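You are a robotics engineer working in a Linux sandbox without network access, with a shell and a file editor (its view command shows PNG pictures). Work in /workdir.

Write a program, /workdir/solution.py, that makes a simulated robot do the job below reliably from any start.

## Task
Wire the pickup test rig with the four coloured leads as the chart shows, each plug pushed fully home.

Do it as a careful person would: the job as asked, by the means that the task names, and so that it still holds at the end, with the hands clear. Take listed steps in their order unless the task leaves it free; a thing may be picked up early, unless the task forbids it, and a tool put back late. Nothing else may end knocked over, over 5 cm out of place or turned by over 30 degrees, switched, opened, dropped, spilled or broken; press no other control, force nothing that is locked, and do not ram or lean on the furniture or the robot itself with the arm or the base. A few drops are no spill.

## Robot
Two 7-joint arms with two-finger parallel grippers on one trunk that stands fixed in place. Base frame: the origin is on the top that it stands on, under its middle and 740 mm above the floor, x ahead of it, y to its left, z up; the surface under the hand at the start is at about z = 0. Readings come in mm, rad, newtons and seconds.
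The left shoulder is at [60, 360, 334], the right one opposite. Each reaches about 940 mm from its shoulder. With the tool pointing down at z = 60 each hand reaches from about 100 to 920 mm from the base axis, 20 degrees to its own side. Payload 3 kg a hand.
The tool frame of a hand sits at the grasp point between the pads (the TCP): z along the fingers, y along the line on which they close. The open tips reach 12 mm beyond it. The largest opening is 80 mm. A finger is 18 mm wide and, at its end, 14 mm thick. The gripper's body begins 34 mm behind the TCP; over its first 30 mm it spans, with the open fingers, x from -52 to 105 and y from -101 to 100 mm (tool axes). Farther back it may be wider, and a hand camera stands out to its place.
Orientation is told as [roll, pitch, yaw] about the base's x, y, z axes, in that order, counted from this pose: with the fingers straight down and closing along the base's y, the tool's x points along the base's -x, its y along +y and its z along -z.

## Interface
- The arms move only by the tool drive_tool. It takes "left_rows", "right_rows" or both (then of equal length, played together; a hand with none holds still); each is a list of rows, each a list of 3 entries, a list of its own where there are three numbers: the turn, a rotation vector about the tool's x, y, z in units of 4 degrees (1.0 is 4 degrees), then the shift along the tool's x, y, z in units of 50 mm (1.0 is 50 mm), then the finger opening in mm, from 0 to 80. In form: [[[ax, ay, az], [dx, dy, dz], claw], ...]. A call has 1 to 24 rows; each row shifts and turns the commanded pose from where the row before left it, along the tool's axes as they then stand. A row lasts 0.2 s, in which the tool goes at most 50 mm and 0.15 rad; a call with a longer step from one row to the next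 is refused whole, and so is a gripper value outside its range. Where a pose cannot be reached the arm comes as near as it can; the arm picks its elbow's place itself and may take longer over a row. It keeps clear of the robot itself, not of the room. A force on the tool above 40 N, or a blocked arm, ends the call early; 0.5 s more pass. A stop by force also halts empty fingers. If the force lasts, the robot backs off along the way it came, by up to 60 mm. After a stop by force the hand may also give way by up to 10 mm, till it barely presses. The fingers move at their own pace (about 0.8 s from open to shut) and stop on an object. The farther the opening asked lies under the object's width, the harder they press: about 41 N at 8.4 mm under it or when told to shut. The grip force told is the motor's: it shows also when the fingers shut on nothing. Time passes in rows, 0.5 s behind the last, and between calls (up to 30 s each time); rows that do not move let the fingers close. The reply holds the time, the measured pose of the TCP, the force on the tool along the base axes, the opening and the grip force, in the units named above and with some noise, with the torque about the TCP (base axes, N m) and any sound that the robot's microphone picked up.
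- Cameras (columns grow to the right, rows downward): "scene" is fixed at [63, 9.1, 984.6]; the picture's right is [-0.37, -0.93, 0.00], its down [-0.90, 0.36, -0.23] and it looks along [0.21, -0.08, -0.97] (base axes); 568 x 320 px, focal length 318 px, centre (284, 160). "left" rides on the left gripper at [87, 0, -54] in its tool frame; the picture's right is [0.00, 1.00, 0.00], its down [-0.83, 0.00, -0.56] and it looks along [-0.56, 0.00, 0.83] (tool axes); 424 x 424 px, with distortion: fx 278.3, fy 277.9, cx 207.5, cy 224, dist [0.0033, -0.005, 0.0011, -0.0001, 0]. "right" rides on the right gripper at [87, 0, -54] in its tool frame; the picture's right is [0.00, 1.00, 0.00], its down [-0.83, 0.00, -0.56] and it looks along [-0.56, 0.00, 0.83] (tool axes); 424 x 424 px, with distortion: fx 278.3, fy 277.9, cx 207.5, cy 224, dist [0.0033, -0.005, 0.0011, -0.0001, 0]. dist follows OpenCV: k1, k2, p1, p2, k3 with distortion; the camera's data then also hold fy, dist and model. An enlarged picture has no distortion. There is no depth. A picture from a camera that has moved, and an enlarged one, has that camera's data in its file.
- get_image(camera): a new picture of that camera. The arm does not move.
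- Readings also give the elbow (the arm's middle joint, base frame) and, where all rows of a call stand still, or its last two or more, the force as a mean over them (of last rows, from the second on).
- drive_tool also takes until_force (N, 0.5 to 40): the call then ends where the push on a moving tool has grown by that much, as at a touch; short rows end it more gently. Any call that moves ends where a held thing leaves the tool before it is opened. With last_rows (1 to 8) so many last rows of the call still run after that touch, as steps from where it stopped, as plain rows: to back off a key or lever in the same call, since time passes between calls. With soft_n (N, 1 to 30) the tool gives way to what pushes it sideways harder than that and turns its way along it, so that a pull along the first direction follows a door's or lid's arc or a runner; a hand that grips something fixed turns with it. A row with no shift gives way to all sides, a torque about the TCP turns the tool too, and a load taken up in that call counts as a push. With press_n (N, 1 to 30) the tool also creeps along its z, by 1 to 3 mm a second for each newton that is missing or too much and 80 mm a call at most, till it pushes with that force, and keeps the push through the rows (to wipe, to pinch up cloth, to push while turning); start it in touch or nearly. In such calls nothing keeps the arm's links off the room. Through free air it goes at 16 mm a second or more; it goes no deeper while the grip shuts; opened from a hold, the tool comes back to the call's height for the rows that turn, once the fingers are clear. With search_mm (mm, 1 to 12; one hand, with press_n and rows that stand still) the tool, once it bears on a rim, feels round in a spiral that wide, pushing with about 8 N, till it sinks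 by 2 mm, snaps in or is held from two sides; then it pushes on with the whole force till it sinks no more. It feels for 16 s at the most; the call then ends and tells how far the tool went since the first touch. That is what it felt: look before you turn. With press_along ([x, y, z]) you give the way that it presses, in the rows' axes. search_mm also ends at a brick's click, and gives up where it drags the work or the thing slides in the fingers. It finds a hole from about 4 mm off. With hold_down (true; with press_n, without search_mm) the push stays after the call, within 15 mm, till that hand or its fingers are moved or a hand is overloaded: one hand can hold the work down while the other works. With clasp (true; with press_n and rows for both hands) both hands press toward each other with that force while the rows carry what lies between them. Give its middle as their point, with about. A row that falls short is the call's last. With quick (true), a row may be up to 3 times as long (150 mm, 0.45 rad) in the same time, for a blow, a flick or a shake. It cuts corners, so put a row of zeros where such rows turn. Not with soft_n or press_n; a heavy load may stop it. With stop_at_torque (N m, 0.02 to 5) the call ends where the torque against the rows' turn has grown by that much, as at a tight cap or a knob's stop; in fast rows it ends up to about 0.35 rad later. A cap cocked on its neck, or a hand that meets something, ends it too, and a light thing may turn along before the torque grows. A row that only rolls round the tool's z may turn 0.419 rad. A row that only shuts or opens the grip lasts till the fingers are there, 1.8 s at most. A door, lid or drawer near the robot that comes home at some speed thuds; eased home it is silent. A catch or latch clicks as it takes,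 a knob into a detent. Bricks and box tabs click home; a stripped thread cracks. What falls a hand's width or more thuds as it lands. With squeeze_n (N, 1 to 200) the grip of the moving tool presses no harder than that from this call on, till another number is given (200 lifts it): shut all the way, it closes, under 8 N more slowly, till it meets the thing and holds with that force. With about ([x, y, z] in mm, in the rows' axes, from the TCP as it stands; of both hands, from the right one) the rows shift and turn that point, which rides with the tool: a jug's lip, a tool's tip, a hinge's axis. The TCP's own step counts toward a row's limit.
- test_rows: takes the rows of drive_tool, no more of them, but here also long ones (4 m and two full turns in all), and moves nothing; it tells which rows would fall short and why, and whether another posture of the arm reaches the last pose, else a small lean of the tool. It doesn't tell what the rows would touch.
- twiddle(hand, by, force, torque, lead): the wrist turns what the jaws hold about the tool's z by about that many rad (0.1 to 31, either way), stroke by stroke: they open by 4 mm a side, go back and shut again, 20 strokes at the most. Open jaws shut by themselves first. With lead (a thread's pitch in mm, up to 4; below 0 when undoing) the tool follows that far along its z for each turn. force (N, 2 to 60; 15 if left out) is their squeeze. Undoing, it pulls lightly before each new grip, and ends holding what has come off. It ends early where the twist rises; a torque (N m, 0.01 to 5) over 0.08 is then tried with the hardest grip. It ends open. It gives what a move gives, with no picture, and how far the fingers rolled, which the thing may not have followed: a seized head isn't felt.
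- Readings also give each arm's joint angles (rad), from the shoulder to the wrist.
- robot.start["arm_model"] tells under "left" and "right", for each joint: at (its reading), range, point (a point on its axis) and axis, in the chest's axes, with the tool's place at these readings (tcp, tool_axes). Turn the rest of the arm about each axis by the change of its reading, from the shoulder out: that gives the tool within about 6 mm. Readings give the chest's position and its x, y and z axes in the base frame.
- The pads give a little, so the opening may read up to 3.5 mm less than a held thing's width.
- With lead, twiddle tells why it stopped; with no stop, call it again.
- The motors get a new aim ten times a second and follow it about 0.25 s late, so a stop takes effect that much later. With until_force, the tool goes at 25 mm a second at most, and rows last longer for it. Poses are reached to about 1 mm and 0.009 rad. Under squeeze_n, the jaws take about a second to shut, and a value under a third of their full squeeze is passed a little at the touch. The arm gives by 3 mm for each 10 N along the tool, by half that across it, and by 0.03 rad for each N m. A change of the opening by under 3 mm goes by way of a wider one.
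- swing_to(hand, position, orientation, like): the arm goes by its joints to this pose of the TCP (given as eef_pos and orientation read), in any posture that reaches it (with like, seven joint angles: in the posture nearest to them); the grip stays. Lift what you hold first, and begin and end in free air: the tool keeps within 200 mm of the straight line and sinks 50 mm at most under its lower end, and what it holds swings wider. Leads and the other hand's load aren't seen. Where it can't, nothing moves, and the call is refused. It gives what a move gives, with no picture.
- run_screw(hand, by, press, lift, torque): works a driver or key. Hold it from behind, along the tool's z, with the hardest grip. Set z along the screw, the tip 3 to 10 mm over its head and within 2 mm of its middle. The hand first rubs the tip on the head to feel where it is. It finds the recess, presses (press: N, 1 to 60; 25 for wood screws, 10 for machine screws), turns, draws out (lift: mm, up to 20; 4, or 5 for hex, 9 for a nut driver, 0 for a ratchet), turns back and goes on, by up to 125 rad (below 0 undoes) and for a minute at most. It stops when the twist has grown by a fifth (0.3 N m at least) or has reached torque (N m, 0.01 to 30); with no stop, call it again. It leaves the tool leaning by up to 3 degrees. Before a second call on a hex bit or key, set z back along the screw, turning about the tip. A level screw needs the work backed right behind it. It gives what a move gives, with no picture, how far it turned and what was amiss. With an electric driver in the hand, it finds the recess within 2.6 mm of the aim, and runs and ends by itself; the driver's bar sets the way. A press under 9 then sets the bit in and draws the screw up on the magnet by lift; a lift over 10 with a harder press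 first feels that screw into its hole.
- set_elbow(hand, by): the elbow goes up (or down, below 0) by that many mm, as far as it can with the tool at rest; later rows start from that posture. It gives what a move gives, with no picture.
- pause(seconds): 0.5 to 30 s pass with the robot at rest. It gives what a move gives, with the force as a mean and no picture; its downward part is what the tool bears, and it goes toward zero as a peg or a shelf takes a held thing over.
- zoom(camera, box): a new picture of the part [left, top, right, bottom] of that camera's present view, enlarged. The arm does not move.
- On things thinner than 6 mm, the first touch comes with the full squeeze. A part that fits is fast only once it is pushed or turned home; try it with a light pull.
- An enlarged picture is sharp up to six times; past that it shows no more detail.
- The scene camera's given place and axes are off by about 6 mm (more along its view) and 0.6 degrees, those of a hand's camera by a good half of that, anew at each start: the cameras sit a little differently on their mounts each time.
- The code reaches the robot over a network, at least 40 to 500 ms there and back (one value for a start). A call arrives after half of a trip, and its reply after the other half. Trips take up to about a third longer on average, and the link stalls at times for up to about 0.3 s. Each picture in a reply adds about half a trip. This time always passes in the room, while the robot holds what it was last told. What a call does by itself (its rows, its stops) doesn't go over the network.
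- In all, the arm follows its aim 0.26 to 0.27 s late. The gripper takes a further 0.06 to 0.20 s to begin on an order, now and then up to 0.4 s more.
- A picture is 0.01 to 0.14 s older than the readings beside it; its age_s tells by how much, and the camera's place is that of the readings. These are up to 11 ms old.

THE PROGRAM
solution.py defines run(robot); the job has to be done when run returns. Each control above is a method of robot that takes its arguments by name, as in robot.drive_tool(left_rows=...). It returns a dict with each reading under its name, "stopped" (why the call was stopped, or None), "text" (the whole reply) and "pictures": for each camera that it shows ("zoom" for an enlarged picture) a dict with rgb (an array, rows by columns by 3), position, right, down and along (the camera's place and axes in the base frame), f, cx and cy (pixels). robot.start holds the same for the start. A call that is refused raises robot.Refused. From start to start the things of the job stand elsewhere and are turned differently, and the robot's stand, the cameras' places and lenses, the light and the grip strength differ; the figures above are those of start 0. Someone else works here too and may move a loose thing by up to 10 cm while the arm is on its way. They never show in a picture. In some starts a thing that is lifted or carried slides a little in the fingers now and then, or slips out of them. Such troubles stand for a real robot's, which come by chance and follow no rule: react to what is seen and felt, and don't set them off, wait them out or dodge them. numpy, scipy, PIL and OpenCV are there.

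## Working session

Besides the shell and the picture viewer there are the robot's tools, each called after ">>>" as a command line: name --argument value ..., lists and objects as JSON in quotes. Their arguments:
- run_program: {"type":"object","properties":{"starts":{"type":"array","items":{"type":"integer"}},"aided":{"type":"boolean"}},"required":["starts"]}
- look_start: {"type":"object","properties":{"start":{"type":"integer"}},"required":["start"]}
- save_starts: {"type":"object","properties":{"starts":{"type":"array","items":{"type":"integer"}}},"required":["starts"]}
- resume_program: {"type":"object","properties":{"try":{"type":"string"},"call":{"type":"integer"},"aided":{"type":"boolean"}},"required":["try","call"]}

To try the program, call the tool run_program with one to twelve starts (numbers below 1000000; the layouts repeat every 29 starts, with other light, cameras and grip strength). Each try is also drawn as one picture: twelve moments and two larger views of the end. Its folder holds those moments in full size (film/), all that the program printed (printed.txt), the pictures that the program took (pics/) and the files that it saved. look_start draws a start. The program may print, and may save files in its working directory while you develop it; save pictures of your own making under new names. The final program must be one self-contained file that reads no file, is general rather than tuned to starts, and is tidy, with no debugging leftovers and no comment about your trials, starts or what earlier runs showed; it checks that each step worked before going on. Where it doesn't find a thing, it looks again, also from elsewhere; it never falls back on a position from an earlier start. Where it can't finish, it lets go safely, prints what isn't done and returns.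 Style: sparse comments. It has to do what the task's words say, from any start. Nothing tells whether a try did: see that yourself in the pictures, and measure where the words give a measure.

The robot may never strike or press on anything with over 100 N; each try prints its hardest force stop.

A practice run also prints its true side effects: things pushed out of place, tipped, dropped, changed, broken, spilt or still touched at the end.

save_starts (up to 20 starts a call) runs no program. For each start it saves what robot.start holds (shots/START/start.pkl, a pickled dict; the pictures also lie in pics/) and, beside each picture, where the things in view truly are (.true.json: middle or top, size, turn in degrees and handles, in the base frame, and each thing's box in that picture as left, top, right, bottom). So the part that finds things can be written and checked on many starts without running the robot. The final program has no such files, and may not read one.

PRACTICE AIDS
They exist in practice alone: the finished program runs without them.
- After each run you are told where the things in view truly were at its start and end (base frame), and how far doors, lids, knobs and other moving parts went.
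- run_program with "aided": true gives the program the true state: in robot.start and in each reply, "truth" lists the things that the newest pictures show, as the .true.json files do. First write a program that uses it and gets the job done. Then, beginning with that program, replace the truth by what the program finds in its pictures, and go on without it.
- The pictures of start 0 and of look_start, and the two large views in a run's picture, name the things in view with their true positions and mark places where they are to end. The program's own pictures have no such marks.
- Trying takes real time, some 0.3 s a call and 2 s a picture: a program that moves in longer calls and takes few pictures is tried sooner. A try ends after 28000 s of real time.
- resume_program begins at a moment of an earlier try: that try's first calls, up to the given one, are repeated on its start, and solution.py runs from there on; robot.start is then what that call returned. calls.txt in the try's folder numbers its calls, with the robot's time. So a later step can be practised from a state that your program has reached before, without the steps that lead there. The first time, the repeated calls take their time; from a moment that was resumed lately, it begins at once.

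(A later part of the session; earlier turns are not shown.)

```bash
cd /workdir; cat src/h_job.py | head -330
```

```text
BARREL_TILT, SEAT_DEPTH = 23.0, 28.0
# How high a plug may look in its socket: if no snap was heard, if the hand tugged at its cable on leaving,
# after the snap, and when a further press moved nothing.
UNHEARD, TUGGED, SNAPPED, PRESSED_AGAIN = -np.inf, -50.0, 1.0, 6.0
# How a plug may be offered: the giver's lean, yaw and roll, and the side from which the taker comes.
OFFERS = [(15, 60, -15, -1), (15, 60, -30, -1), (15, 30, 0, -1), (15, 30, 15, -1), (60, -60, 30, 1)]


def barrel_pose(plug, holder_axes, way):
    """The tool pose that takes a barrel from behind while another hand holds the shaft."""
    return plug.at(-18), frame(turn(holder_axes[:, 2], way * BARREL_TILT) @ plug.axis, -plug.axis)


def by_barrel(colour):
    """A plug in the frame of a tool that has taken it from behind."""
    axis = turn(Y, -BARREL_TILT) @ Z
    return Plug(colour, 18 * axis, axis)


class Bench:
    """What is known of the rig and the leads, and the ways to find out more."""

    def __init__(self, robot):
        self.bot = Bot(robot)
        self.wiring, self.seated, self.serves, self.high = {}, {}, {}, {}
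        self.tolerance = {}

    @property
    def rig(self):
        return self.bot.rig

    def view_rig(self, hand, attempt):
        """Finds the rig roughly and takes pictures of its sockets from several sides."""
        side = hand.side
        for x, y in ((400, -60 + 70 * side), (400, -60), (470, -60), (330, -60), (400, -200), (400, 100)):
            hand.go(np.array([x, y, 300.0 + 40 * attempt]), upright(0, 34))
            views = [hand.look()]
            table = level_grid(np.arange(140.0, 320, 2), np.arange(y - 150.0, y + 150, 2), 0)
            hand.camera.grey = np.median(views[0].sample(views[0].rgb, table).reshape(-1, 3), 0)
            self.bot.rig = find_rig(views[0]) or self.rig
            if self.rig:
                break
        else:
            raise Trouble("the rig was not found")
        for along, yaw, pitch, distance in ((-40, 35, 25, 175), (50, -40, -5, 190), (0, -110, 15, 170)):
            target = self.rig.to_base([0, along + (30 + 50 * attempt) * side, SOCKET_Z])
            poses = [hand.aiming(target, distance + more, upright(yaw * side, pitch)) for more in (0, 25, 50)]
            with contextlib.suppress(Trouble):
                hand.go(*min(poses, key=lambda pose: hand.posture(*pose)[0] + pose[0][2] / 15))
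                views.append(hand.look(target, 105))
        hand.park()
        return views + [hand.look(self.rig.to_base([0, along, SOCKET_Z]), 110) for along in (-110, 130)]

    def locate_rig(self):
        views = []
        for attempt in range(3):
            for hand in self.bot.hands:
                with contextlib.suppress(Trouble):
                    views += self.view_rig(hand, attempt)
                hand.park()
            rig = self.rig and calibrate(views, self.rig)
            if rig:
                break
        else:
            raise Trouble("the sockets of the rig were not found")
        self.bot.rig = rig
        for hand in self.bot.hands:
            self.serves[hand] = [k for k in range(len(SOCKET_Y)) if all(
                hand.posture(*self.over(k, by_barrel(None), height))[0] < 4 for height in (115, -SEAT_DEPTH))]

    def learn_wiring(self):
        for hand in (self.bot.right, self.bot.left):
            middle = 0.0
            for back, height, elsewhere in ((30, 360, -140), (30, 360, 140), (10, 390, 0), (60, 340, 0)):
                with contextlib.suppress(Trouble):
                    hand.go(self.rig.to_base([-back, middle, height]), upright(self.rig.yaw, -18))
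                    seen = chart_middle(hand.look(), self.rig)
                    if seen is not None and abs(seen - middle) < 30:
                        halves = chart_points(self.rig, seen + np.array([125, -125]), [150])[0]
                        self.wiring = read_chart(*(chart_labels(hand.look(half, 150), self.rig, seen, side)
                                                   for half, side in zip(halves, (1, -1)))) or {}
                    middle = elsewhere if seen is None else seen
                if self.wiring:
                    return hand.park()
            hand.park()
        raise Trouble("the chart could not be read")

    def home(self, k):
        colour = next(colour for colour, sockets in self.wiring.items() if k in sockets)
        return Plug(colour, self.rig.sockets[k] * [1, 1, 0] + HOME_Z * Z, -Z)

    def over(self, k, held, height):
        """The tool pose that has a held plug upright, with its tip this high over a socket."""
        axes = upright(self.rig.yaw, np.degrees(np.arctan2(-held.axis[0], held.axis[2])))
        return self.rig.sockets[k] + height * Z - axes @ held.at(TIP), axes

    def free(self, colour):
        return [k for k in self.wiring[colour] if k not in self.seated]

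    def anchor(self, colour):
        """Where the cable leaves a seated plug of a lead, or None."""
        return next((plug.at(TAIL) for plug in self.seated.values() if plug.colour == colour), None)

    def givers(self, colour):
        return [hand for hand in self.bot.hands if set(self.free(colour)) & set(self.serves[hand.other])]

    def look_at_socket(self, k):
        """How high the plug in a socket stands as seen from close by, or None."""
        hand, home = self.bot.left if self.rig.sockets[k][1] > -60 else self.bot.right, self.home(k)
        height = None
        for yaw in (0, -100 * hand.side):
            if height is None:
                with contextlib.suppress(Trouble):
                    hand.go(*hand.aiming(home.at(BARREL_REAR), 280, upright(yaw)))
                    height = standing_height(home, [hand.look(home.middle, 50)])
        hand.park()
        return height

    def inspect(self):
        """Looks which of the plugs put in so far are there, and which of those stand too high."""
        self.high = {}
        for box in ([0, 1, 2], [3, 4, 5, 6], [7]):
            if self.tolerance.keys() & box:
                sockets = self.rig.sockets[box]
                views = [hand.look(sockets.mean(0) + 20 * Z, np.ptp(sockets[:, 1]) / 2 + 40) for hand in self.bot.hands]
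                for k in self.tolerance.keys() & box:
                    height = standing_height(self.home(k), views)
                    if (height is None) == (k in self.seated) or (height or 0) > self.tolerance[k]:
                        height = self.look_at_socket(k)
                    self.seated.pop(k, None)
                    if height is not None:
                        self.seated[k] = self.home(k)
                        if height > self.tolerance[k]:
                            self.high[k] = height

    def plugs_in(self, view, colour):
        """Candidates in one view, leaving out the seated plugs and the arms' bases."""
        balls = np.vstack([hand.arm.balls(hand.joints[None])[0, :5] - [0, 0, 0, 15] for hand in self.bot.hands]
                          + [[*plug.at(BARREL_MIDDLE), 16] for plug in self.seated.values()])

        def allowed(points):
            sight = unit(points - view.eye)
            aside = np.linalg.norm(np.cross(sight[:, None], balls[:, :3] - view.eye), axis=-1)
            nearer = sight @ (balls[:, :3] - view.eye).T < np.linalg.norm(points - view.eye, axis=-1, keepdims=True)
            return ~((aside < balls[:, 3]) & nearer).any(1)

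        if colour not in view.plugs:
            view.plugs[colour] = lying_plugs(view, colour, allowed) if self.free(colour) else []
        return view.plugs[colour]

    def neighbours(self, plug, view):
        """The other plugs that a view shows, and the seated ones."""
        found = [other for colour in COLOURS for other in self.plugs_in(view, colour) if other.score > 0.55]
        line = [plug.at(BARREL_MIDDLE), view.at_height(view.project(plug.at(BARREL_MIDDLE)), BARREL_R) - 0.01 * Z]
        found = [other for other in found if segment_distance(other.at(BARREL_MIDDLE), *line) > 11]
        return found + list(self.seated.values())

    def find(self, colour, wide):
        """The loose plugs of a lead in a wide view from each hand, each with its enlarged views."""
        guesses = [place_in_depth(plug, view, wide, self.rig) for view in wide for plug in self.plugs_in(view, colour)]
        found, tried, count = [], list(self.seated.values()), len(self.free(colour))
        for guess in sorted(guesses, key=lambda plug: -plug.score)[:8]:
            sure = sum(plug.score > 0.75 for plug, _ in found)
            if sure < count and not any(guess.same_as(other) for other in tried):
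                views = [hand.look(guess.middle, 50) for hand in self.bot.hands]
                plug = refine_loose(guess, views, self.rig, 2.5)
                known = [other for other, _ in found] + list(self.seated.values())
                if plug.score > 0.5 and abs(plug.axis[2]) < 0.85 and not any(plug.same_as(other) for other in known):
                    found.append((plug, views))
                tried += [guess, plug]
        found.sort(key=lambda item: -item[0].score)
        return [item for item in found[:count] if item[0].score > found[0][0].score - 0.2]


class Job(Bench):
    def __init__(self, robot):
        super().__init__(robot)
        self.misses = []
        self.setbacks = collections.Counter()

    def missed(self, plug):
        """The hands that failed to take a plug where it lies."""
        return [hand for hand, other in self.misses if plug.same_as(other)]

    def choose(self, found, wide, alone=False):
        """The best grasp on the plugs found, with that plug's views. Alone, other loose plugs are left out."""
        options = []
        for plug, views in found:
            view = min(wide, key=lambda view: np.linalg.norm((view.eye - plug.middle)[:2]))
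            hands = [] if self.missed(plug) else self.givers(plug.colour)
            others = list(self.seated.values()) if alone else self.neighbours(plug, view)
            grasp = plan_grasp(shaft_grips(plug), hands, others, view)
            if grasp and grasp.cost < 8 + 2 * (self.setbacks[plug.colour] % 9):
                # The plug that lies nearer to the boxes goes first, so that the easier one is left.
                options.append((grasp.cost + min(self.rig.distance(plug.middle), 90) / 30, grasp, views))
        return min(options, key=lambda option: option[0])[1:] if options else None

    def hover(self, grasp):
        """Brings the fingers over a grip, and straight down for the last part, so as not to sweep through cables."""
        hand = grasp.hand
        tcp, axes = hand.aim
        if np.linalg.norm((tcp - grasp.tcp)[:2]) > 20 or angle_between(axes, grasp.axes) > 20:
            hand.clear_out()
            hand.go(grasp.overhead, grasp.axes, grasp.joints)
        if hand.claw != grasp.opening:
            hand.set_claw(grasp.opening)
        if hand.aim[0][2] > grasp.tcp[2] + HOVER + 20:
            hand.edge(grasp.tcp + HOVER * Z, grasp.axes)

    def look_again(self, grasp, far_views, grips):
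        """Looks at a plug from right above it and plans the grasp anew, unless a box is in the line of sight."""
        hand, plug = grasp.hand, grasp.plug
        self.hover(grasp)
        view = hand.look(plug.middle, 75)
        if refine(plug, [view], 2 * np.eye(3)[:2], 0.05 * np.cross(Z, plug.axis)).score < 0.4:
            if self.rig.hides(plug.at(BARREL_MIDDLE), view.eye):
                return grasp
            raise Trouble("the plug is not where it was seen")
        plug = refine_loose(plug, [view, view] + far_views, self.rig, 1.5)
        plug = refine(plug, [view], np.eye(3)[:2], 0.03 * np.cross(Z, plug.axis), 4, 1.3)
        grasp = plan_grasp(grips(plug), [hand], self.neighbours(plug, view), view)
        if not grasp:
            raise Trouble("there is no room for the fingers")
        return grasp

    def close_on(self, grasp, entry):
        """Comes down at an entry, slides from there to the grip and tells whether the fingers got hold of it."""
        hand, slide = grasp.hand, (grasp.tcp - entry) * [1, 1, 0]
        hand.edge(entry + max(17, 60 - entry[2]) * Z, grasp.axes)
        touched = hand.sink(entry[2])
        if (touched or hand.force[2] > 2) and not grasp.lengthwise:
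            hand.shift(0.8 * Z)
        if hand.pose[0][2] > entry[2] + grasp.leeway:
            return False
        if slide.any() and hand.shift(slide, 4, until_force=5) and np.linalg.norm(hand.pose[0] - grasp.tcp) > 5:
            return False
        hand.set_claw(grasp.grip.width - 5 if grasp.lengthwise else 0)
        if hand.holds(grasp.grip.width):
            return True
        hand.set_claw(grasp.opening)
        return False

    def take(self, grasp):
        """Grips from above, or else from beyond the plug's tip, which pushes an overhanging cable aside."""
        self.hover(grasp)
        if self.close_on(grasp, grasp.tcp):
            return
        beyond = Grasp(self.rig, grasp.grip._replace(along=grasp.grip.along + 34))
        lies_flat = abs(grasp.plug.axis[2]) < 0.05 and grasp.plug.middle[2] < 12
        room = lies_flat and not grasp.lengthwise and beyond.clearance(self.rig, self.seated.values()) > 2
        aside = (beyond.tcp - grasp.tcp) * [1, 1, 0]
        if not (room and grasp.hand.rise(beyond.tcp[2] + HOVER, aside) and self.close_on(grasp, beyond.tcp)):
            raise Trouble("the fingers did not get hold of the lead")

    def lift(self, hand, colour):
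        anchor = self.anchor(colour)
        toward = np.zeros(3) if anchor is None else (anchor - hand.aim[0]) * [1, 1, 0]
        slack = unit(toward) * np.clip(np.linalg.norm(toward) - 230, 0, 80)
        force = min(5 + 2 * self.setbacks[colour], 11)
        if not (hand.rise(130, force=force) and hand.rise(aside=slack, force=force)):
            hand.put_down()
            raise Trouble("the lead is caught")
        if not hand.holds(2 * SHAFT_R):
            raise Trouble("the plug slipped out")

    def open_spot(self, plug, grasp, view):
        """How far to carry what a grasp holds so that the plug comes to lie where it can be picked up."""
        spots = level_grid(self.rig.origin[0] - np.arange(110.0, 211, 25), np.arange(-275.0, 151, 25), 7).reshape(-1, 3)
        others, anchor = self.neighbours(plug, view), self.anchor(plug.colour)
        ways = (spots - plug.middle) * [1, 1, 0]
        lengths = np.linalg.norm(ways, axis=1)
        around = spots[:, None] + level_grid(*[np.arange(-40.0, 41, 4)] * 2, 0).reshape(-1, 3)
        cost = lengths / 70 + np.maximum(45 - lengths, 0) / 5 + np.maximum(230 - spots[:, 0], 0) / 50
        cost += sum(15 * ramp(view.sample(view.map(colour), around), 0.3, 0.8).mean(1)
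                    for colour in COLOURS if colour != plug.colour)
        cost += sum(np.maximum(55 - other.distance(spots), 0) / 12 for other in others)
        cost += sum(np.maximum(165 - other.distance(spots), 0) / 50 for other in self.seated.values())
        if anchor is not None:
            span = np.linalg.norm(grasp.tcp + ways - anchor, axis=1)
            cost += np.maximum(span + grasp.grip.reach + 90 - CABLE_LENGTH, 0) / 15
        reachable = []
        for k in np.argsort(cost)[:50]:
            corners = [grasp.tcp, grasp.tcp + ways[k], grasp.overhead + ways[k], grasp.overhead]
            if len(reachable) < 10 and grasp.hand.follows(corners, grasp.axes, grasp.joints):
                moved = Plug(plug.colour, spots[k], plug.axis * [1, 1, 0])
                later = plan_grasp(shaft_grips(moved), self.givers(plug.colour), others, view)
                if later and later.cost < 6:
                    return ways[k]
                reachable.append(k)
        if not reachable:
            raise Trouble("there is no open place within reach")
        return ways[reachable[0]]

    def carry(self, grasp, plug, way):
        hand = grasp.hand
        self.take(grasp)
        # A move away from the boxes leads out from under the seated cables and may stay low.
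        low = way[0] < -0.7 * np.linalg.norm(way) and self.rig.to_rig(plug.middle)[0] < -30
        free = hand.rise(grasp.tcp[2] + 20 if low else TRAVEL_Z)
        if not hand.holds(grasp.grip.width):
            hand.set_claw(grasp.opening)
            raise Trouble("the lead slipped out")
        if free:
            hand.shift(way, 10, until_force=5)
        hand.sink(max(grasp.tcp[2] - grasp.plug.middle[2] + BARREL_R + 1, 15))
        hand.set_claw(grasp.opening)

    def relocate(self, plug, close, wide):
        """Moves a plug into the open: by its barrel, else by its cable, traced from it or from its seated mate."""
        view, seated = wide[0], plug in self.seated.values()
        others = self.neighbours(plug, view)
        missed, grips = self.missed(plug), functools.partial(barrel_grips, rig=self.rig)
        for hands in ([hand.other for hand in missed], self.bot.hands) if close and len(missed) < 2 else ():
            grasp = plan_grasp(grips(plug), hands, others, view)
            if grasp and grasp.cost < 14:
                self.misses.append((grasp.hand, plug))
                grasp = self.look_again(grasp, close, grips)
                return self.carry(grasp, plug, self.open_spot(plug, grasp, view))
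        self.misses.clear()
        path = trace_cable(plug, wide, self.rig, CABLE_LENGTH if seated else 220)
        grasp = plan_grasp(cable_grips(plug.colour, path[:10:-1] if seated else path), self.bot.hands,
                           others + [plug], view)
        if not grasp:
            raise Trouble(f"the {plug.colour} cable cannot be gripped")
        if seated:
            plug = Plug(plug.colour, path[-1], path[-1] - path[-3])
        self.carry(grasp, plug, self.open_spot(plug, grasp, view))
```

```bash
cd /workdir; cat src/h_job.py | tail -n +331
```

```text
    def station(self, giver, held, toward):
        """Where to hand a plug over, and from which side: easy for both arms and within the cable's reach."""
        side, options, random = giver.side, [], np.random.default_rng(self.setbacks.total())
        anchor = self.anchor(held.colour)
        for back, y, (lean, yaw, roll, way) in itertools.product((130, 170), range(-200, 101, 50), OFFERS):
            pose = (np.array([self.rig.origin[0] - back, y, 235.0]),
                    turn(Z, yaw * side) @ turn(Y, roll) @ upright(-90 * side, -lean))
            cost = abs(y - toward) / 120 + max(0, 250 - pose[0][0]) / 80
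            if anchor is not None:
                span = np.linalg.norm(held.in_base(*pose).at(TAIL - 50) - anchor - 50 * Z)
                cost += (max(0, span - 200) / 35) ** 2
            options.append((cost + random.uniform(0, min(self.setbacks[held.colour], 2)), pose, way * side))
        best, bound = None, np.inf
        for cost, pose, way in sorted(options, key=lambda option: option[0]):
            if cost + 0.4 > bound:
                break
            strain, joints = giver.posture(*pose)
            if cost + strain < bound:
                goal, axes = barrel_pose(held.in_base(*pose), pose[1], way)
                cost += strain + giver.other.posture(goal - 70 * axes[:, 2], axes, other=joints)[0]
                if cost < bound:
                    best, bound = (pose, way), cost
        if best is None:
            raise Trouble("there is no place to hand the plug over")
        return best

    def hand_over(self, giver, held, toward):
        """The two grips close at right angles, so that together they centre and align the plug."""
        taker = giver.other
        pose, way = self.station(giver, held, toward)
        giver.go(*pose, tether=self.anchor(held.colour))
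        if not giver.holds(2 * SHAFT_R):
            raise Trouble("the plug slipped out")
        plug = held.in_base(*giver.pose)
        goal, axes = barrel_pose(plug, giver.pose[1], way)
        taker.go(goal - 70 * axes[:, 2], axes)
        taker.set_claw(38)
        taker.edge(goal - 40 * axes[:, 2], axes)
        taker.shift(40 * axes[:, 2], 5, until_force=8)
        if (goal - taker.pose[0]) @ axes[:, 2] < 5:
            taker.set_claw(0)
        if not taker.holds(2 * BARREL_R):
            taker.set_claw(38)
            taker.shift(-80 * axes[:, 2], 20)
            raise Trouble("the plug was not handed over")
        held = plug.in_fingers(*taker.pose)
        giver.set_claw(36)
        taker.shift(-80 * axes[:, 2], 20)
        giver.park()
        return held

    def depth(self, hand, held):
        return SOCKET_Z - held.in_base(*hand.pose).at(TIP)[2]

    def push_home(self, hand, held, k, snapped=False):
        """Presses till the plug snaps in, with a new grip if it jams, and lets go."""
        for tries_left in (2, 1, 0):
            for _ in range(3):
                snapped |= hand.press(18, 14, soft_n=1)
                if hand.force[2] > 15:
                    break
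            hand.set_claw(20)
            if snapped or not tries_left:
                break
            hand.edge(*self.over(k, held, -min(self.depth(hand, held), 18)))
            hand.set_claw(0)
        self.misses.clear()
        self.seated[k] = self.home(k)
        self.tolerance[k] = SNAPPED if snapped else PRESSED_AGAIN if self.tolerance[k] > UNHEARD else UNHEARD
        hand.back_off(35)
        if hand.force[2] < -4 or not hand.rise(aside=-25 * X):
            self.tolerance[k] = min(self.tolerance[k], TUGGED)

    def plug_in(self, hand, held, k):
        self.tolerance[k] = UNHEARD
        hand.edge(*self.over(k, held, 6))
        hand.shift(-20 * Z, 4, until_force=5)
        snapped = self.depth(hand, held) < 7 and hand.press(16, 10, search_mm=7)
        if self.depth(hand, held) < 7:
            hand.edge(*self.over(k, held, 40))
            raise Trouble("the plug did not find the socket")
        self.push_home(hand, held, k, snapped)

    def insert(self, hand, held, k):
        hand.go(*self.over(k, held, 115), tether=self.anchor(held.colour))
        if not hand.holds(2 * BARREL_R):
            raise Trouble("the plug slipped out")
        hand.edge(*self.over(k, held, 40))
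        self.plug_in(hand, held, k)

    def rake(self, hand, held, k):
        """Draws out a plug whose barrel stands on a cable, feels for the nut and sweeps it clear with the tip."""
        del self.seated[k]
        tcp, axes = self.over(k, held, 14)
        errors = []
        for aside in (-4.5, 4.5):
            hand.edge(tcp, axes)
            hand.edge(tcp + aside * X - 3 * Z, axes)
            hand.shift(-18 * Z, 2, until_force=2)
            errors.append(self.depth(hand, held))
        held = Plug(held.colour, held.at(-max((error for error in errors if error < 4), default=0)), held.axis)
        hand.edge(tcp, axes)
        room = box_distance(self.rig.to_rig(self.rig.sockets[k]), RIG_BOXES[3:]) - 5
        for way in (min(room, 28) * X, -28 * X, 15 * Y, -15 * Y):
            hand.edge(*self.over(k, held, 1.6))
            hand.shift(self.rig.axes @ way, 6, until_force=2.5)
        return held

    def reseat(self, k):
        """Takes a plug that is not home by the barrel and pushes it in, if need be after clearing the socket."""
        held = by_barrel(self.seated[k].colour)
        tcp, axes = self.over(k, held, max(self.high[k], 5) - SEAT_DEPTH)
        hands = [hand for hand in self.bot.hands if k in self.serves[hand]]
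        hand = hands[self.setbacks[k] % len(hands)]
        hand.go(tcp - 35 * axes[:, 2] + 110 * Z, axes)
        hand.set_claw(24)
        hand.edge(tcp - 35 * axes[:, 2], axes)
        hand.shift(35 * axes[:, 2], 5, until_force=8)
        hand.set_claw(0)
        if not hand.holds(2 * BARREL_R):
            hand.set_claw(24)
            hand.back_off(35)
            raise Trouble("the seated plug could not be gripped")
        if self.tolerance[k] == UNHEARD:
            return self.plug_in(hand, self.rake(hand, held, k), k)
        if self.high[k] > PRESSED_AGAIN:
            self.tolerance[k] = UNHEARD
        self.push_home(hand, held, k)

    def wire(self, grasp, views):
        """Puts one plug into a free socket of its lead."""
        giver, colour = grasp.hand, grasp.plug.colour
        try:
            grasp = self.look_again(grasp, views, shaft_grips)
            self.take(grasp)
        except Trouble:
            self.misses.append((giver, grasp.plug))
            raise
        held = grasp.plug.in_fingers(*giver.pose)
        k = min(set(self.free(colour)) & set(self.serves[giver.other]),
                key=lambda k: abs(self.rig.sockets[k][1] - grasp.plug.at(TAIL - 60)[1]))
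        self.lift(giver, colour)
        held = self.hand_over(giver, held, (grasp.tcp[1] + self.rig.sockets[k][1]) / 2)
        self.insert(giver.other, held, k)

    def fetch(self, colour, found):
        """Looks for a lead from elsewhere; takes a plug if that shows a way, else moves one into the open."""
        if found:
            x, y = self.rig.origin[0] - 110, np.mean([plug.middle[1] for plug, _ in found])
        else:
            places = [(-110, self.rig.sockets[self.wiring[colour], 1].mean()), (-50, -330), (-180, -60), (-50, 150)]
            ahead, y = places[self.setbacks[colour] % len(places)]
            x = self.rig.origin[0] + ahead
        hand = self.bot.left if y > -60 else self.bot.right
        hand.go(np.array([max(x + 30, 280), np.clip(y, -260, 200), 330]), upright(0, 20))
        wide = [hand.look(np.array([x, y, 0]), 260), hand.other.look()]
        found = self.find(colour, wide) or found
        mates = [plug for plug in self.seated.values() if plug.colour == colour]
        if not found and not (mates and self.setbacks[colour] > 1):
            raise Trouble(f"no {colour} plug was found")
        plug, close = found[self.setbacks[colour] % len(found)] if found else (mates[0], None)
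        target, radius = (plug.at(TAIL - 40), 170) if found else (plug.middle - 60 * X, 230)
        views = [hand.look(target, radius), hand.other.look(target, radius)]
        hand.park()
        choice = self.choose(found, wide[:1])
        if choice:
            return self.wire(*choice)
        self.relocate(plug, close, views + [hand.look(target, radius)])
        self.setbacks[colour] += 1

    def unblock(self, found, wide, leads):
        """A grasp on a plug of another lead that lies in the way of those found, or None."""
        for colour in leads if self.choose(found, wide, alone=True) else []:
            close = [item for item in self.find(colour, wide)
                     if any(item[0].distance(plug.at(24)) < 35 for plug, _ in found)]
            choice = self.choose(close, wide)
            if choice:
                return choice
        return None

    def step(self, leads):
        """Works on the first of the leads."""
        wide = [hand.look(self.rig.to_base([-140, 40 * hand.side, 0]), 230) for hand in self.bot.hands]
        colour = leads[0]
        try:
            found = self.find(colour, wide)
            choice = self.choose(found, wide) or self.unblock(found, wide, leads[1:])
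            if choice:
                colour = choice[0].plug.colour
                self.wire(*choice)
            else:
                self.fetch(colour, found)
        except Trouble:
            self.setbacks[colour] += 1
        self.recover(colour)

    def lay_down(self, hand, colour):
        if hand.rise():
            tcp, anchor = hand.aim[0], self.anchor(colour)
            poses = [(np.array([self.rig.origin[0] - back, y, 60.0]), upright(yaw, -25 * hand.holds(2 * BARREL_R)))
                     for back in (130, 170) for y in (-170, -90, -10, 70) for yaw in range(-135, 181, 45)]
            near = tcp if anchor is None else anchor
            spot, axes = min(poses, key=lambda pose: hand.posture(*pose)[0] + np.linalg.norm(pose[0] - near) / 100)
            hand.go(spot * [1, 1, 0] + TRAVEL_Z * Z, axes, hand.posture(spot, axes)[1], anchor)
        hand.put_down()

    def recover(self, colour=None):
        """Lays down what the hands hold and parks them."""
        for attempt in range(5):
            with contextlib.suppress(Trouble):
                for hand in sorted(self.bot.hands, key=lambda hand: hand.loaded):
                    if attempt and not hand.parked:
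                        hand.sidestep()
                    if hand.loaded and attempt < 3:
                        self.lay_down(hand, colour)
                    elif hand.loaded:
                        hand.put_down()
                    hand.park()
                return
        raise Trouble("the arms could not get clear")

    def run(self):
        for hand in self.bot.hands:
            hand.claw = 80.0
            hand.shift(np.array([-20, 0, max(10, 380 - hand.pose[0][2])]), 45)
            hand.park()
        self.locate_rig()
        self.learn_wiring()
        for _ in range(90):
            high = [k for k in self.high if self.setbacks[k] < 6]
            leads = [colour for colour in COLOURS if self.free(colour) and self.setbacks[colour] < 27]
            if high:
                with contextlib.suppress(Trouble):
                    self.reseat(high[0])
                self.setbacks[high[0]] += 1
                self.recover()
            elif leads:
                self.step(sorted(leads, key=lambda colour: self.setbacks[colour] // 9))
            else:
                break
            self.inspect()

    def report(self):
        missing = [f"the {colour} plug in {SOCKET_NAMES[k]}" for colour, sockets in self.wiring.items()
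                   for k in sockets if k not in self.seated or k in self.high]
        if not self.wiring:
            print("Not done: no lead is wired.")
        else:
            print(f"Not done: {', '.join(missing)}." if missing else "All plugs are home.")


def run(robot):
    job = Job(robot)
    try:
        job.run()
    except Exception as trouble:
        print(f"Stopped: {trouble}.")
        with contextlib.suppress(Trouble):
            job.recover()
    job.report()
```

```bash
cd /workdir; cat src/f_hand.py src/g_grasp.py
```

```text
TRAVEL_Z = 205.0


def keeps_near_line(tcps):
    """Whether a path is one that the robot accepts for a single swing."""
    ends = tcps[0], tcps[-1] + 1e-3
    return segment_distance(tcps, *ends).max() < 165 and tcps[:, 2].min() > min(end[2] for end in ends) - 30


def shortened(way, free):
    """A way through postures without those that can be skipped."""
    if len(way) < 3:
        return way
    onward = next(k for k in range(len(way) - 1, 0, -1) if free(way[0], way[k]))
    return way[:1] + shortened(way[onward:], free)


class Hand:
    def __init__(self, bot, name, side):
        self.bot, self.name, self.side = bot, name, side
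        self.claw = float(np.clip(self.gap, 0, 80))
        self.aim = self.pose
        self.arm = Arm(bot.reading, name)
        self.camera = Camera(bot.reading["pictures"][name], *self.pose)
        self.parking = np.array([420.0, 330 * side, 500]), upright(-110 * side)

    @property
    def pose(self):
        tcp, angles = (self.bot.reading[f"{self.name}_{key}"] for key in ("eef_pos", "orientation"))
        return np.array(tcp, float), Rotation.from_euler("xyz", angles).as_matrix() @ DOWN

    @property
    def joints(self):
        return np.array(self.bot.reading[f"{self.name}_joint angles"])

    @property
    def gap(self):
        return self.bot.reading[f"{self.name}_finger_gap"]

    @property
    def force(self):
        return np.array(self.bot.reading[f"{self.name}_force"])

    @property
    def loaded(self):
        return self.gap > self.claw + 1.5

    @property
    def parked(self):
        return np.linalg.norm(self.pose[0] - self.parking[0]) < 5

    @property
    def other(self):
        return self.bot.right if self is self.bot.left else self.bot.left

    def clearance(self, q, other=None):
        balls = self.other.arm.balls((self.other.joints if other is None else other)[None])[0]
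        balls[np.r_[:5, HAND_BALLS:len(balls)], 3] += 12
        return self.arm.clearance(q, np.vstack([balls, POST]), self.bot.rig)

    def posture(self, tcp, axes, near=None, other=None):
        """The cost of the easiest free posture for a pose, and its joint angles."""
        q = self.arm.postures(tcp, axes)
        if not len(q):
            return np.inf, None
        cost = self.arm.strain(q) + (0 if near is None else 4 * ((q - near) ** 2).sum(1))
        best = np.argsort(cost)[:60:3]
        gap = self.clearance(q[best], other)
        cost = cost[best] + np.where(gap > 2, (np.maximum(18 - gap, 0) / 10) ** 2, np.inf)
        return (cost.min(), q[best][cost.argmin()]) if cost.min() < np.inf else (np.inf, None)

    def follows(self, corners, axes, joints):
        """Whether the tool can go in straight lines through these places without the arm having to twist."""
        for start, end in zip(corners, corners[1:]):
            for tcp in np.linspace(start, end, int(np.linalg.norm(end - start) / 50) + 2)[1:]:
                cost, joints = self.posture(tcp, axes, joints)
                if cost > 9:
                    return False
        return True

    def route(self, goal, tether, attempt):
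        """The postures to pass on the way to another one, or None. Later attempts avoid the straight way."""
        start, random = self.joints, np.random.default_rng(attempt)
        ends = np.array([start, goal])
        gaps, places = self.clearance(ends), self.arm.chain(ends)[2]
        floor = min(places[:, 2].min() - 12, 290)
        leash = None if tether is None else max(np.linalg.norm(places - tether, axis=1).max() + 15, 250)
        growth = max(25, 57 / (np.linalg.norm(goal - start) + 1e-3))

        def free(a, b):
            path = np.linspace(a, b, max(12, int(np.linalg.norm(b - a) / 0.13)))
            tcps = self.arm.chain(path)[2]
            margins = np.minimum(22, (gaps - 3 + growth * np.linalg.norm(path[:, None] - ends, axis=-1)).min(1))
            held_back = leash and np.linalg.norm(tcps - tether, axis=1).max() > leash
            return (tcps[:, 2].min() > floor and not held_back and keeps_near_line(tcps)
                    and (self.clearance(path) > margins).all())

        def around(q, spread):
            return np.clip(q + spread * random.normal(size=7), self.arm.low + 0.1, self.arm.high - 0.1)

        if not attempt and free(start, goal):
            return []
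        for spread in np.r_[0.1 * max(attempt - 1, 0), np.linspace(0.1, 0.7, 200)]:
            via = around(ends.mean(0), spread)
            if free(start, via) and free(via, goal):
                return [via]
        ways = [[start]]
        for _ in range(1000):
            target = around(goal + random.uniform() * (start - goal), 0.8)
            way = min(ways, key=lambda way: np.linalg.norm(way[-1] - target))
            via = around(way[-1] + 0.45 * unit(target - way[-1]), 0)
            if free(way[-1], via):
                ways.append(way + [via])
                if free(via, goal):
                    return shortened(ways[-1] + [goal], free)[1:-1]
        return None

    def sidestep(self):
        """A short straight move to where the arm has more room."""
        def room(way):
            q = self.posture(tcp + way, axes, self.joints)[1]
            return -np.inf if q is None else min(self.clearance(q[None])[0], 40) + way @ [0, self.side, 1] / 8

        tcp, axes = self.aim = self.pose
        ways = 40 * unit([way for way in itertools.product((-1, 0, 1), (-1, 0, 1), (0, 1)) if any(way)])
        self.shift(max(ways, key=room), 10, until_force=8)

    def swing(self, tcp, axes, like):
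        angles = Rotation.from_matrix(axes @ DOWN).as_euler("xyz")
        reply = self.bot.call("swing_to", hand=self.name, position=tcp.tolist(), orientation=angles.tolist(),
                              like=like.tolist())
        self.arrive(reply, (tcp, axes))

    def arrive(self, reply, goal):
        tcp, axes = self.aim = self.pose
        if reply["stopped"]:
            raise Trouble(f"the {self.name} hand was stopped: {reply['stopped']}")
        if np.linalg.norm(tcp - goal[0]) > 9 or angle_between(axes, goal[1]) > 3:
            raise Trouble(f"the {self.name} hand fell short")
        self.aim = goal

    def go(self, tcp, axes, near=None, tether=None):
        """A move through free air, by the joints."""
        _, goal = self.posture(tcp, axes, near)
        if goal is None:
            raise Trouble(f"the {self.name} arm cannot reach {tcp.round()}")
        for attempt in range(5):
            vias = self.route(goal, tether, attempt)
            if vias is None:
                self.sidestep()
                continue
            with contextlib.suppress(Refusal):
                for via in vias:
                    self.swing(*(v[0] for v in self.arm.chain(via[None])[2:]), via)
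                return self.swing(tcp, axes, goal)
        raise Trouble(f"the {self.name} arm found no way")

    def edge(self, tcp, axes):
        """A short and exact move in the present posture."""
        try:
            self.swing(tcp, axes, self.joints)
        except Refusal:
            self.shift(tcp - self.aim[0], 15)

    def back_off(self, distance):
        tcp, axes = self.pose
        self.edge(tcp - distance * axes[:, 2], axes)

    def sink(self, height):
        """Goes down to a height, on through cables that give way; tells whether it ended on something firm."""
        for _ in range(3):
            before = self.aim[0][2]
            if not self.shift((height - before) * Z, 4, until_force=4):
                return False
            if self.pose[0][2] > before - 2.5 or self.pose[0][2] < height + 1:
                break
        return True

    def rise(self, height=TRAVEL_Z, aside=np.zeros(3), force=5):
        """Goes up, by default till the fingers clear the seated leads; tells whether nothing held the hand back."""
        goal = self.aim[0] * [1, 1, 0] + aside + height * Z
        for _ in range(2):
            if self.aim[0][2] > height - 5 or not self.shift(goal - self.aim[0], 12, until_force=force):
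                return True
            if self.force[2] < -0.6 * force:
                break
        return False

    def clear_out(self):
        """Rises with empty fingers; where a cable has caught the hand, it ducks and sidles out from under it."""
        for way, gap in ((None, 50), (None, 50), (Y, 16), (-Y, 16), (-X, 50)):
            if self.rise():
                return
            way = self.force * [1, 1, 0] if way is None else way
            if self.aim[0][2] > 110:
                self.shift(-min(30, self.aim[0][2] - 100) * Z, 10, until_force=5)
                self.set_claw(gap)
            self.shift((70 if self.aim[0][2] > 95 else 15) * unit(way), 10, until_force=5)
        self.rise(force=25)

    def park(self):
        if not self.parked:
            self.clear_out()
            self.go(*self.parking)
        if self.claw < 80:
            self.set_claw(80)

    def still(self, count=1):
        return [[[0, 0, 0], [0, 0, 0], self.claw]] * count

    def drive(self, rows, **options):
        return self.bot.call("drive_tool", **{f"{self.name}_rows": rows}, **options)

    def shift(self, by, step=30.0, until_force=None):
        """A straight move; tells whether a touch ended it."""
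        tcp, axes = self.aim
        count = int(np.clip(np.ceil(np.linalg.norm(by) / step), 1, 24))
        rows = [[[0, 0, 0], (by @ axes / 50 / count).tolist(), self.claw]] * count
        reply = self.drive(rows, **({"until_force": until_force} if until_force else {}))
        if until_force and reply["stopped"]:
            self.aim = self.pose
            return True
        self.arrive(reply, (tcp + by, axes))
        return False

    def press(self, force, rows, **options):
        """Pushes straight down; tells whether something was heard to snap in."""
        reply = self.drive(self.still(rows), press_n=force, press_along=(-Z @ self.pose[1]).tolist(), **options)
        self.aim = self.pose
        return "snap" in reply["text"]

    def set_claw(self, gap):
        self.claw = float(gap)
        self.drive(self.still())

    def holds(self, width):
        return width - 3.4 < self.gap < width + 1

    def put_down(self):
        """Lowers the hand till it or its load touches, and lets go."""
        if self.aim[0][2] > 110:
            self.shift((100 - self.aim[0][2]) * Z, 12, until_force=8)
        self.sink(14)
        self.set_claw(self.gap + 10)

    def look(self, at=None, radius=0.0):
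        """A picture from the hand at rest, enlarged around a point if one is given."""
        camera, (tcp, axes) = self.camera, self.pose
        half = camera.size.min() / 2
        middle = camera.size / 2
        if at is not None:
            d = ((at - tcp) @ axes - camera.place) @ camera.axes
            half = np.clip(camera.f * radius * np.linalg.norm(d) / d[2] ** 2, half / 6, half)
            middle = np.clip(camera.centre + camera.f * d[:2] / d[2], half, camera.size - half)
        box = [int(round(v)) for v in (*(middle - half), *(middle + half))]
        picture = self.bot.robot.zoom(camera=self.name, box=box)["pictures"]["zoom"]
        return View(picture, camera, [(*hand.pose, hand.gap) for hand in (self, self.other)])

    def aiming(self, target, distance, axes):
        """The pose from which the camera looks straight at a point."""
        return target - axes @ (distance * self.camera.axes[:, 2] + self.camera.place), axes


class Bot:
    def __init__(self, robot):
        self.robot, self.reading, self.rig = robot, robot.start, None
        self.left, self.right = Hand(self, "left", 1), Hand(self, "right", -1)
        self.hands = [self.left, self.right]

    def call(self, tool, **arguments):
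        try:
            self.reading = getattr(self.robot, tool)(**arguments)
        except self.robot.Refused as refusal:
            raise Refusal(f"{tool} was refused: {refusal}") from None
        return self.reading


HOVER = 105.0


@functools.lru_cache(None)
def hand_points(opening):
    boxes = hand_boxes(opening)
    return surface_points(boxes[:6], 5.0), surface_points(boxes[6:9], 12.0)


Grip = collections.namedtuple("Grip", "plug along width opening way skew roll lean reach", defaults=(0, 0, 0, 0))


class Grasp:
    """A tool pose from above on a plug or a piece of cable. With way 1 the camera is on the side of the tip."""

    def __init__(self, rig, grip):
        self.grip, self.plug, self.opening = grip, grip.plug, float(grip.opening)
        self.hand = self.joints = self.cost = None
        self.lengthwise = grip.skew > 45
        slope = np.degrees(np.arcsin(grip.way * self.plug.axis[2]))
        self.axes = (turn(Z, grip.skew) @ frame(-Z, grip.way * self.plug.axis) @ turn(X, grip.roll)
                     @ turn(Y, grip.lean + slope - np.clip(slope, -12, 12)))
        held = self.plug.at(grip.along)
        lowest = held[2] + RELIEF_R if self.lengthwise else rig.floor(held) + 1.6
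        tips = np.array([[x, y, 11.8] for x in (-7, 7) for y in (-self.opening / 2 - 14, self.opening / 2 + 14)])
        self.depth = max(1.5, ((tips @ self.axes[2]).min() + held[2] - lowest) / self.axes[2, 2])
        self.tcp = held - self.depth * self.axes[:, 2]
        self.overhead = self.tcp + max(TRAVEL_Z - self.tcp[2], HOVER) * Z
        self.leeway = 1.5 if self.lengthwise else 10.8 - self.depth

    def clearance(self, rig, others):
        fingers, body = (self.tcp + points @ self.axes.T for points in hand_points(self.opening))
        points = np.vstack([fingers, body])
        gap = min(rig.distance(points[points[:, 2] < 70]).min(initial=50) - 0.7, body[:, 2].min() - 16)
        if not self.lengthwise:
            gap = min(gap, self.plug.distance(fingers).min() + 1, 4 * (10.4 - self.depth))
        for other in others if gap > 0 else []:
            if np.linalg.norm(other.middle - self.tcp) < 170:
                near = points[np.linalg.norm(points - other.middle, axis=1) < TIP + 10]
                gap = min(gap, other.distance(near).min(initial=50))
        return gap

    def clutter(self, view):
        """How much of the ground under the fingertips is covered by leads, and between them by other leads."""
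        half, xs = self.opening / 2, np.arange(-9, 10, 3)
        under = level_grid(xs, np.outer([-1, 1], half + np.arange(-2, 16, 3)).ravel(), 9)
        between = level_grid(xs, np.outer([-1, 1], np.linspace(5, half, 3)).ravel(), 9)
        areas = [(under, colour) for colour in COLOURS] + [(between, c) for c in COLOURS if c != self.plug.colour]
        return max(ramp(view.sample(view.map(colour), area @ self.axes.T + self.tcp), 0.3, 0.8).mean()
                   for area, colour in areas if not (self.lengthwise and colour == self.plug.colour))


def shaft_grips(plug):
    """Grips from which the plug can be handed over, each with its cost."""
    options = itertools.product((20, 14), (0, -12, 12, -24, 24), (0, -4, 4, -8, 8), (0, 10, -10))
    return [(abs(skew) / 10 + abs(roll) / 5 + abs(lean) / 10 + (opening < 20),
             Grip(plug, 24, 2 * SHAFT_R, opening, 1, skew, roll, lean)) for opening, skew, roll, lean in options]


def barrel_grips(plug, rig):
    """Grips for moving a plug: across the barrel, or lengthwise on the top of its ends, which fits beside a box."""
    grips = [(abs(skew) / 10 + (opening < 26), Grip(plug, BARREL_MIDDLE, 2 * BARREL_R, opening, way, skew))
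             for opening, way, skew in itertools.product((26, 21), (1, -1), (0, -15, 15))]
    along_boxes = np.clip((rig.yaw - np.degrees(np.arctan2(plug.axis[1], plug.axis[0]))) % 180, 82, 98)
    options = itertools.product((0, -3, 3, -5, 5, -7, 7, -8.5, 8.5), (90, 83, 97, along_boxes), (1, -1))
    for aside, skew, way in options if abs(plug.axis[2]) < 0.12 else []:
        moved = Plug(plug.colour, plug.middle + aside * np.cross(Z, plug.axis), plug.axis)
        grips.append((2 + abs(aside) / 3 + abs(skew - 90) / 7,
                      Grip(moved, BARREL_MIDDLE, BARREL_FRONT - BARREL_REAR, 44, way, skew)))
    return grips


def cable_grips(colour, path):
    """Grips on a cable that is given from its loose plug on; the nearer to the plug, the better."""
    grips = []
    for k in range(2, min(len(path) - 1, 34), 2):
        tangent = unit(path[k - 1] - path[k + 1])
        if abs(tangent[2]) < 0.75:
            piece, reach = Plug(colour, np.r_[path[k, :2], max(path[k, 2], 6.0)], tangent * [1, 1, 0]), k * CABLE_STEP
            grips += [(abs(reach - 20) / 20 + abs(skew) / 15 + 3 * abs(tangent[2]) + (opening < 26),
                       Grip(piece, 0, 2 * CABLE_R, opening, way, skew, reach=reach))
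                      for opening, way, skew in itertools.product((26, 18), (1, -1), (0, -25, 25))]
    return grips


def plan_grasp(grips, hands, others, view):
    """The cheapest of the grips that one of the hands can reach without touching anything else, or None."""
    tickets, postures_left = itertools.count(), 70
    queue = sorted((cost, next(tickets), grip, None, None) for cost, grip in grips)
    while queue and hands:
        cost, _, grip, hand, joints = heapq.heappop(queue)
        rig = hands[0].bot.rig
        grasp = Grasp(rig, grip)
        if hand is None:
            gap = grasp.clearance(rig, others)
            if gap > 0.8:
                eye = grasp.tcp + HOVER * Z + grasp.axes @ view.camera.place
                hidden = rig.hides(grip.plug.at(BARREL_MIDDLE) - 6 * Z, eye)
                cost += max(0, 4 - gap) + 20 * grasp.clutter(view) + 5 * hidden + 1
                for hand in hands:
                    heapq.heappush(queue, (cost, next(tickets), grip, hand, None))
        elif joints is not None:
            if hand.follows([grasp.tcp, grasp.overhead], grasp.axes, joints):
                grasp.hand, grasp.joints, grasp.cost = hand, joints, cost
                return grasp
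        elif postures_left:
            postures_left -= 1
            strain, joints = hand.posture(grasp.tcp, grasp.axes)
            if joints is not None:
                cost += strain + 0.25 * (joints[6] + 0.8) ** 2 - 1
                heapq.heappush(queue, (cost, next(tickets), grip, hand, joints))
    return None
```

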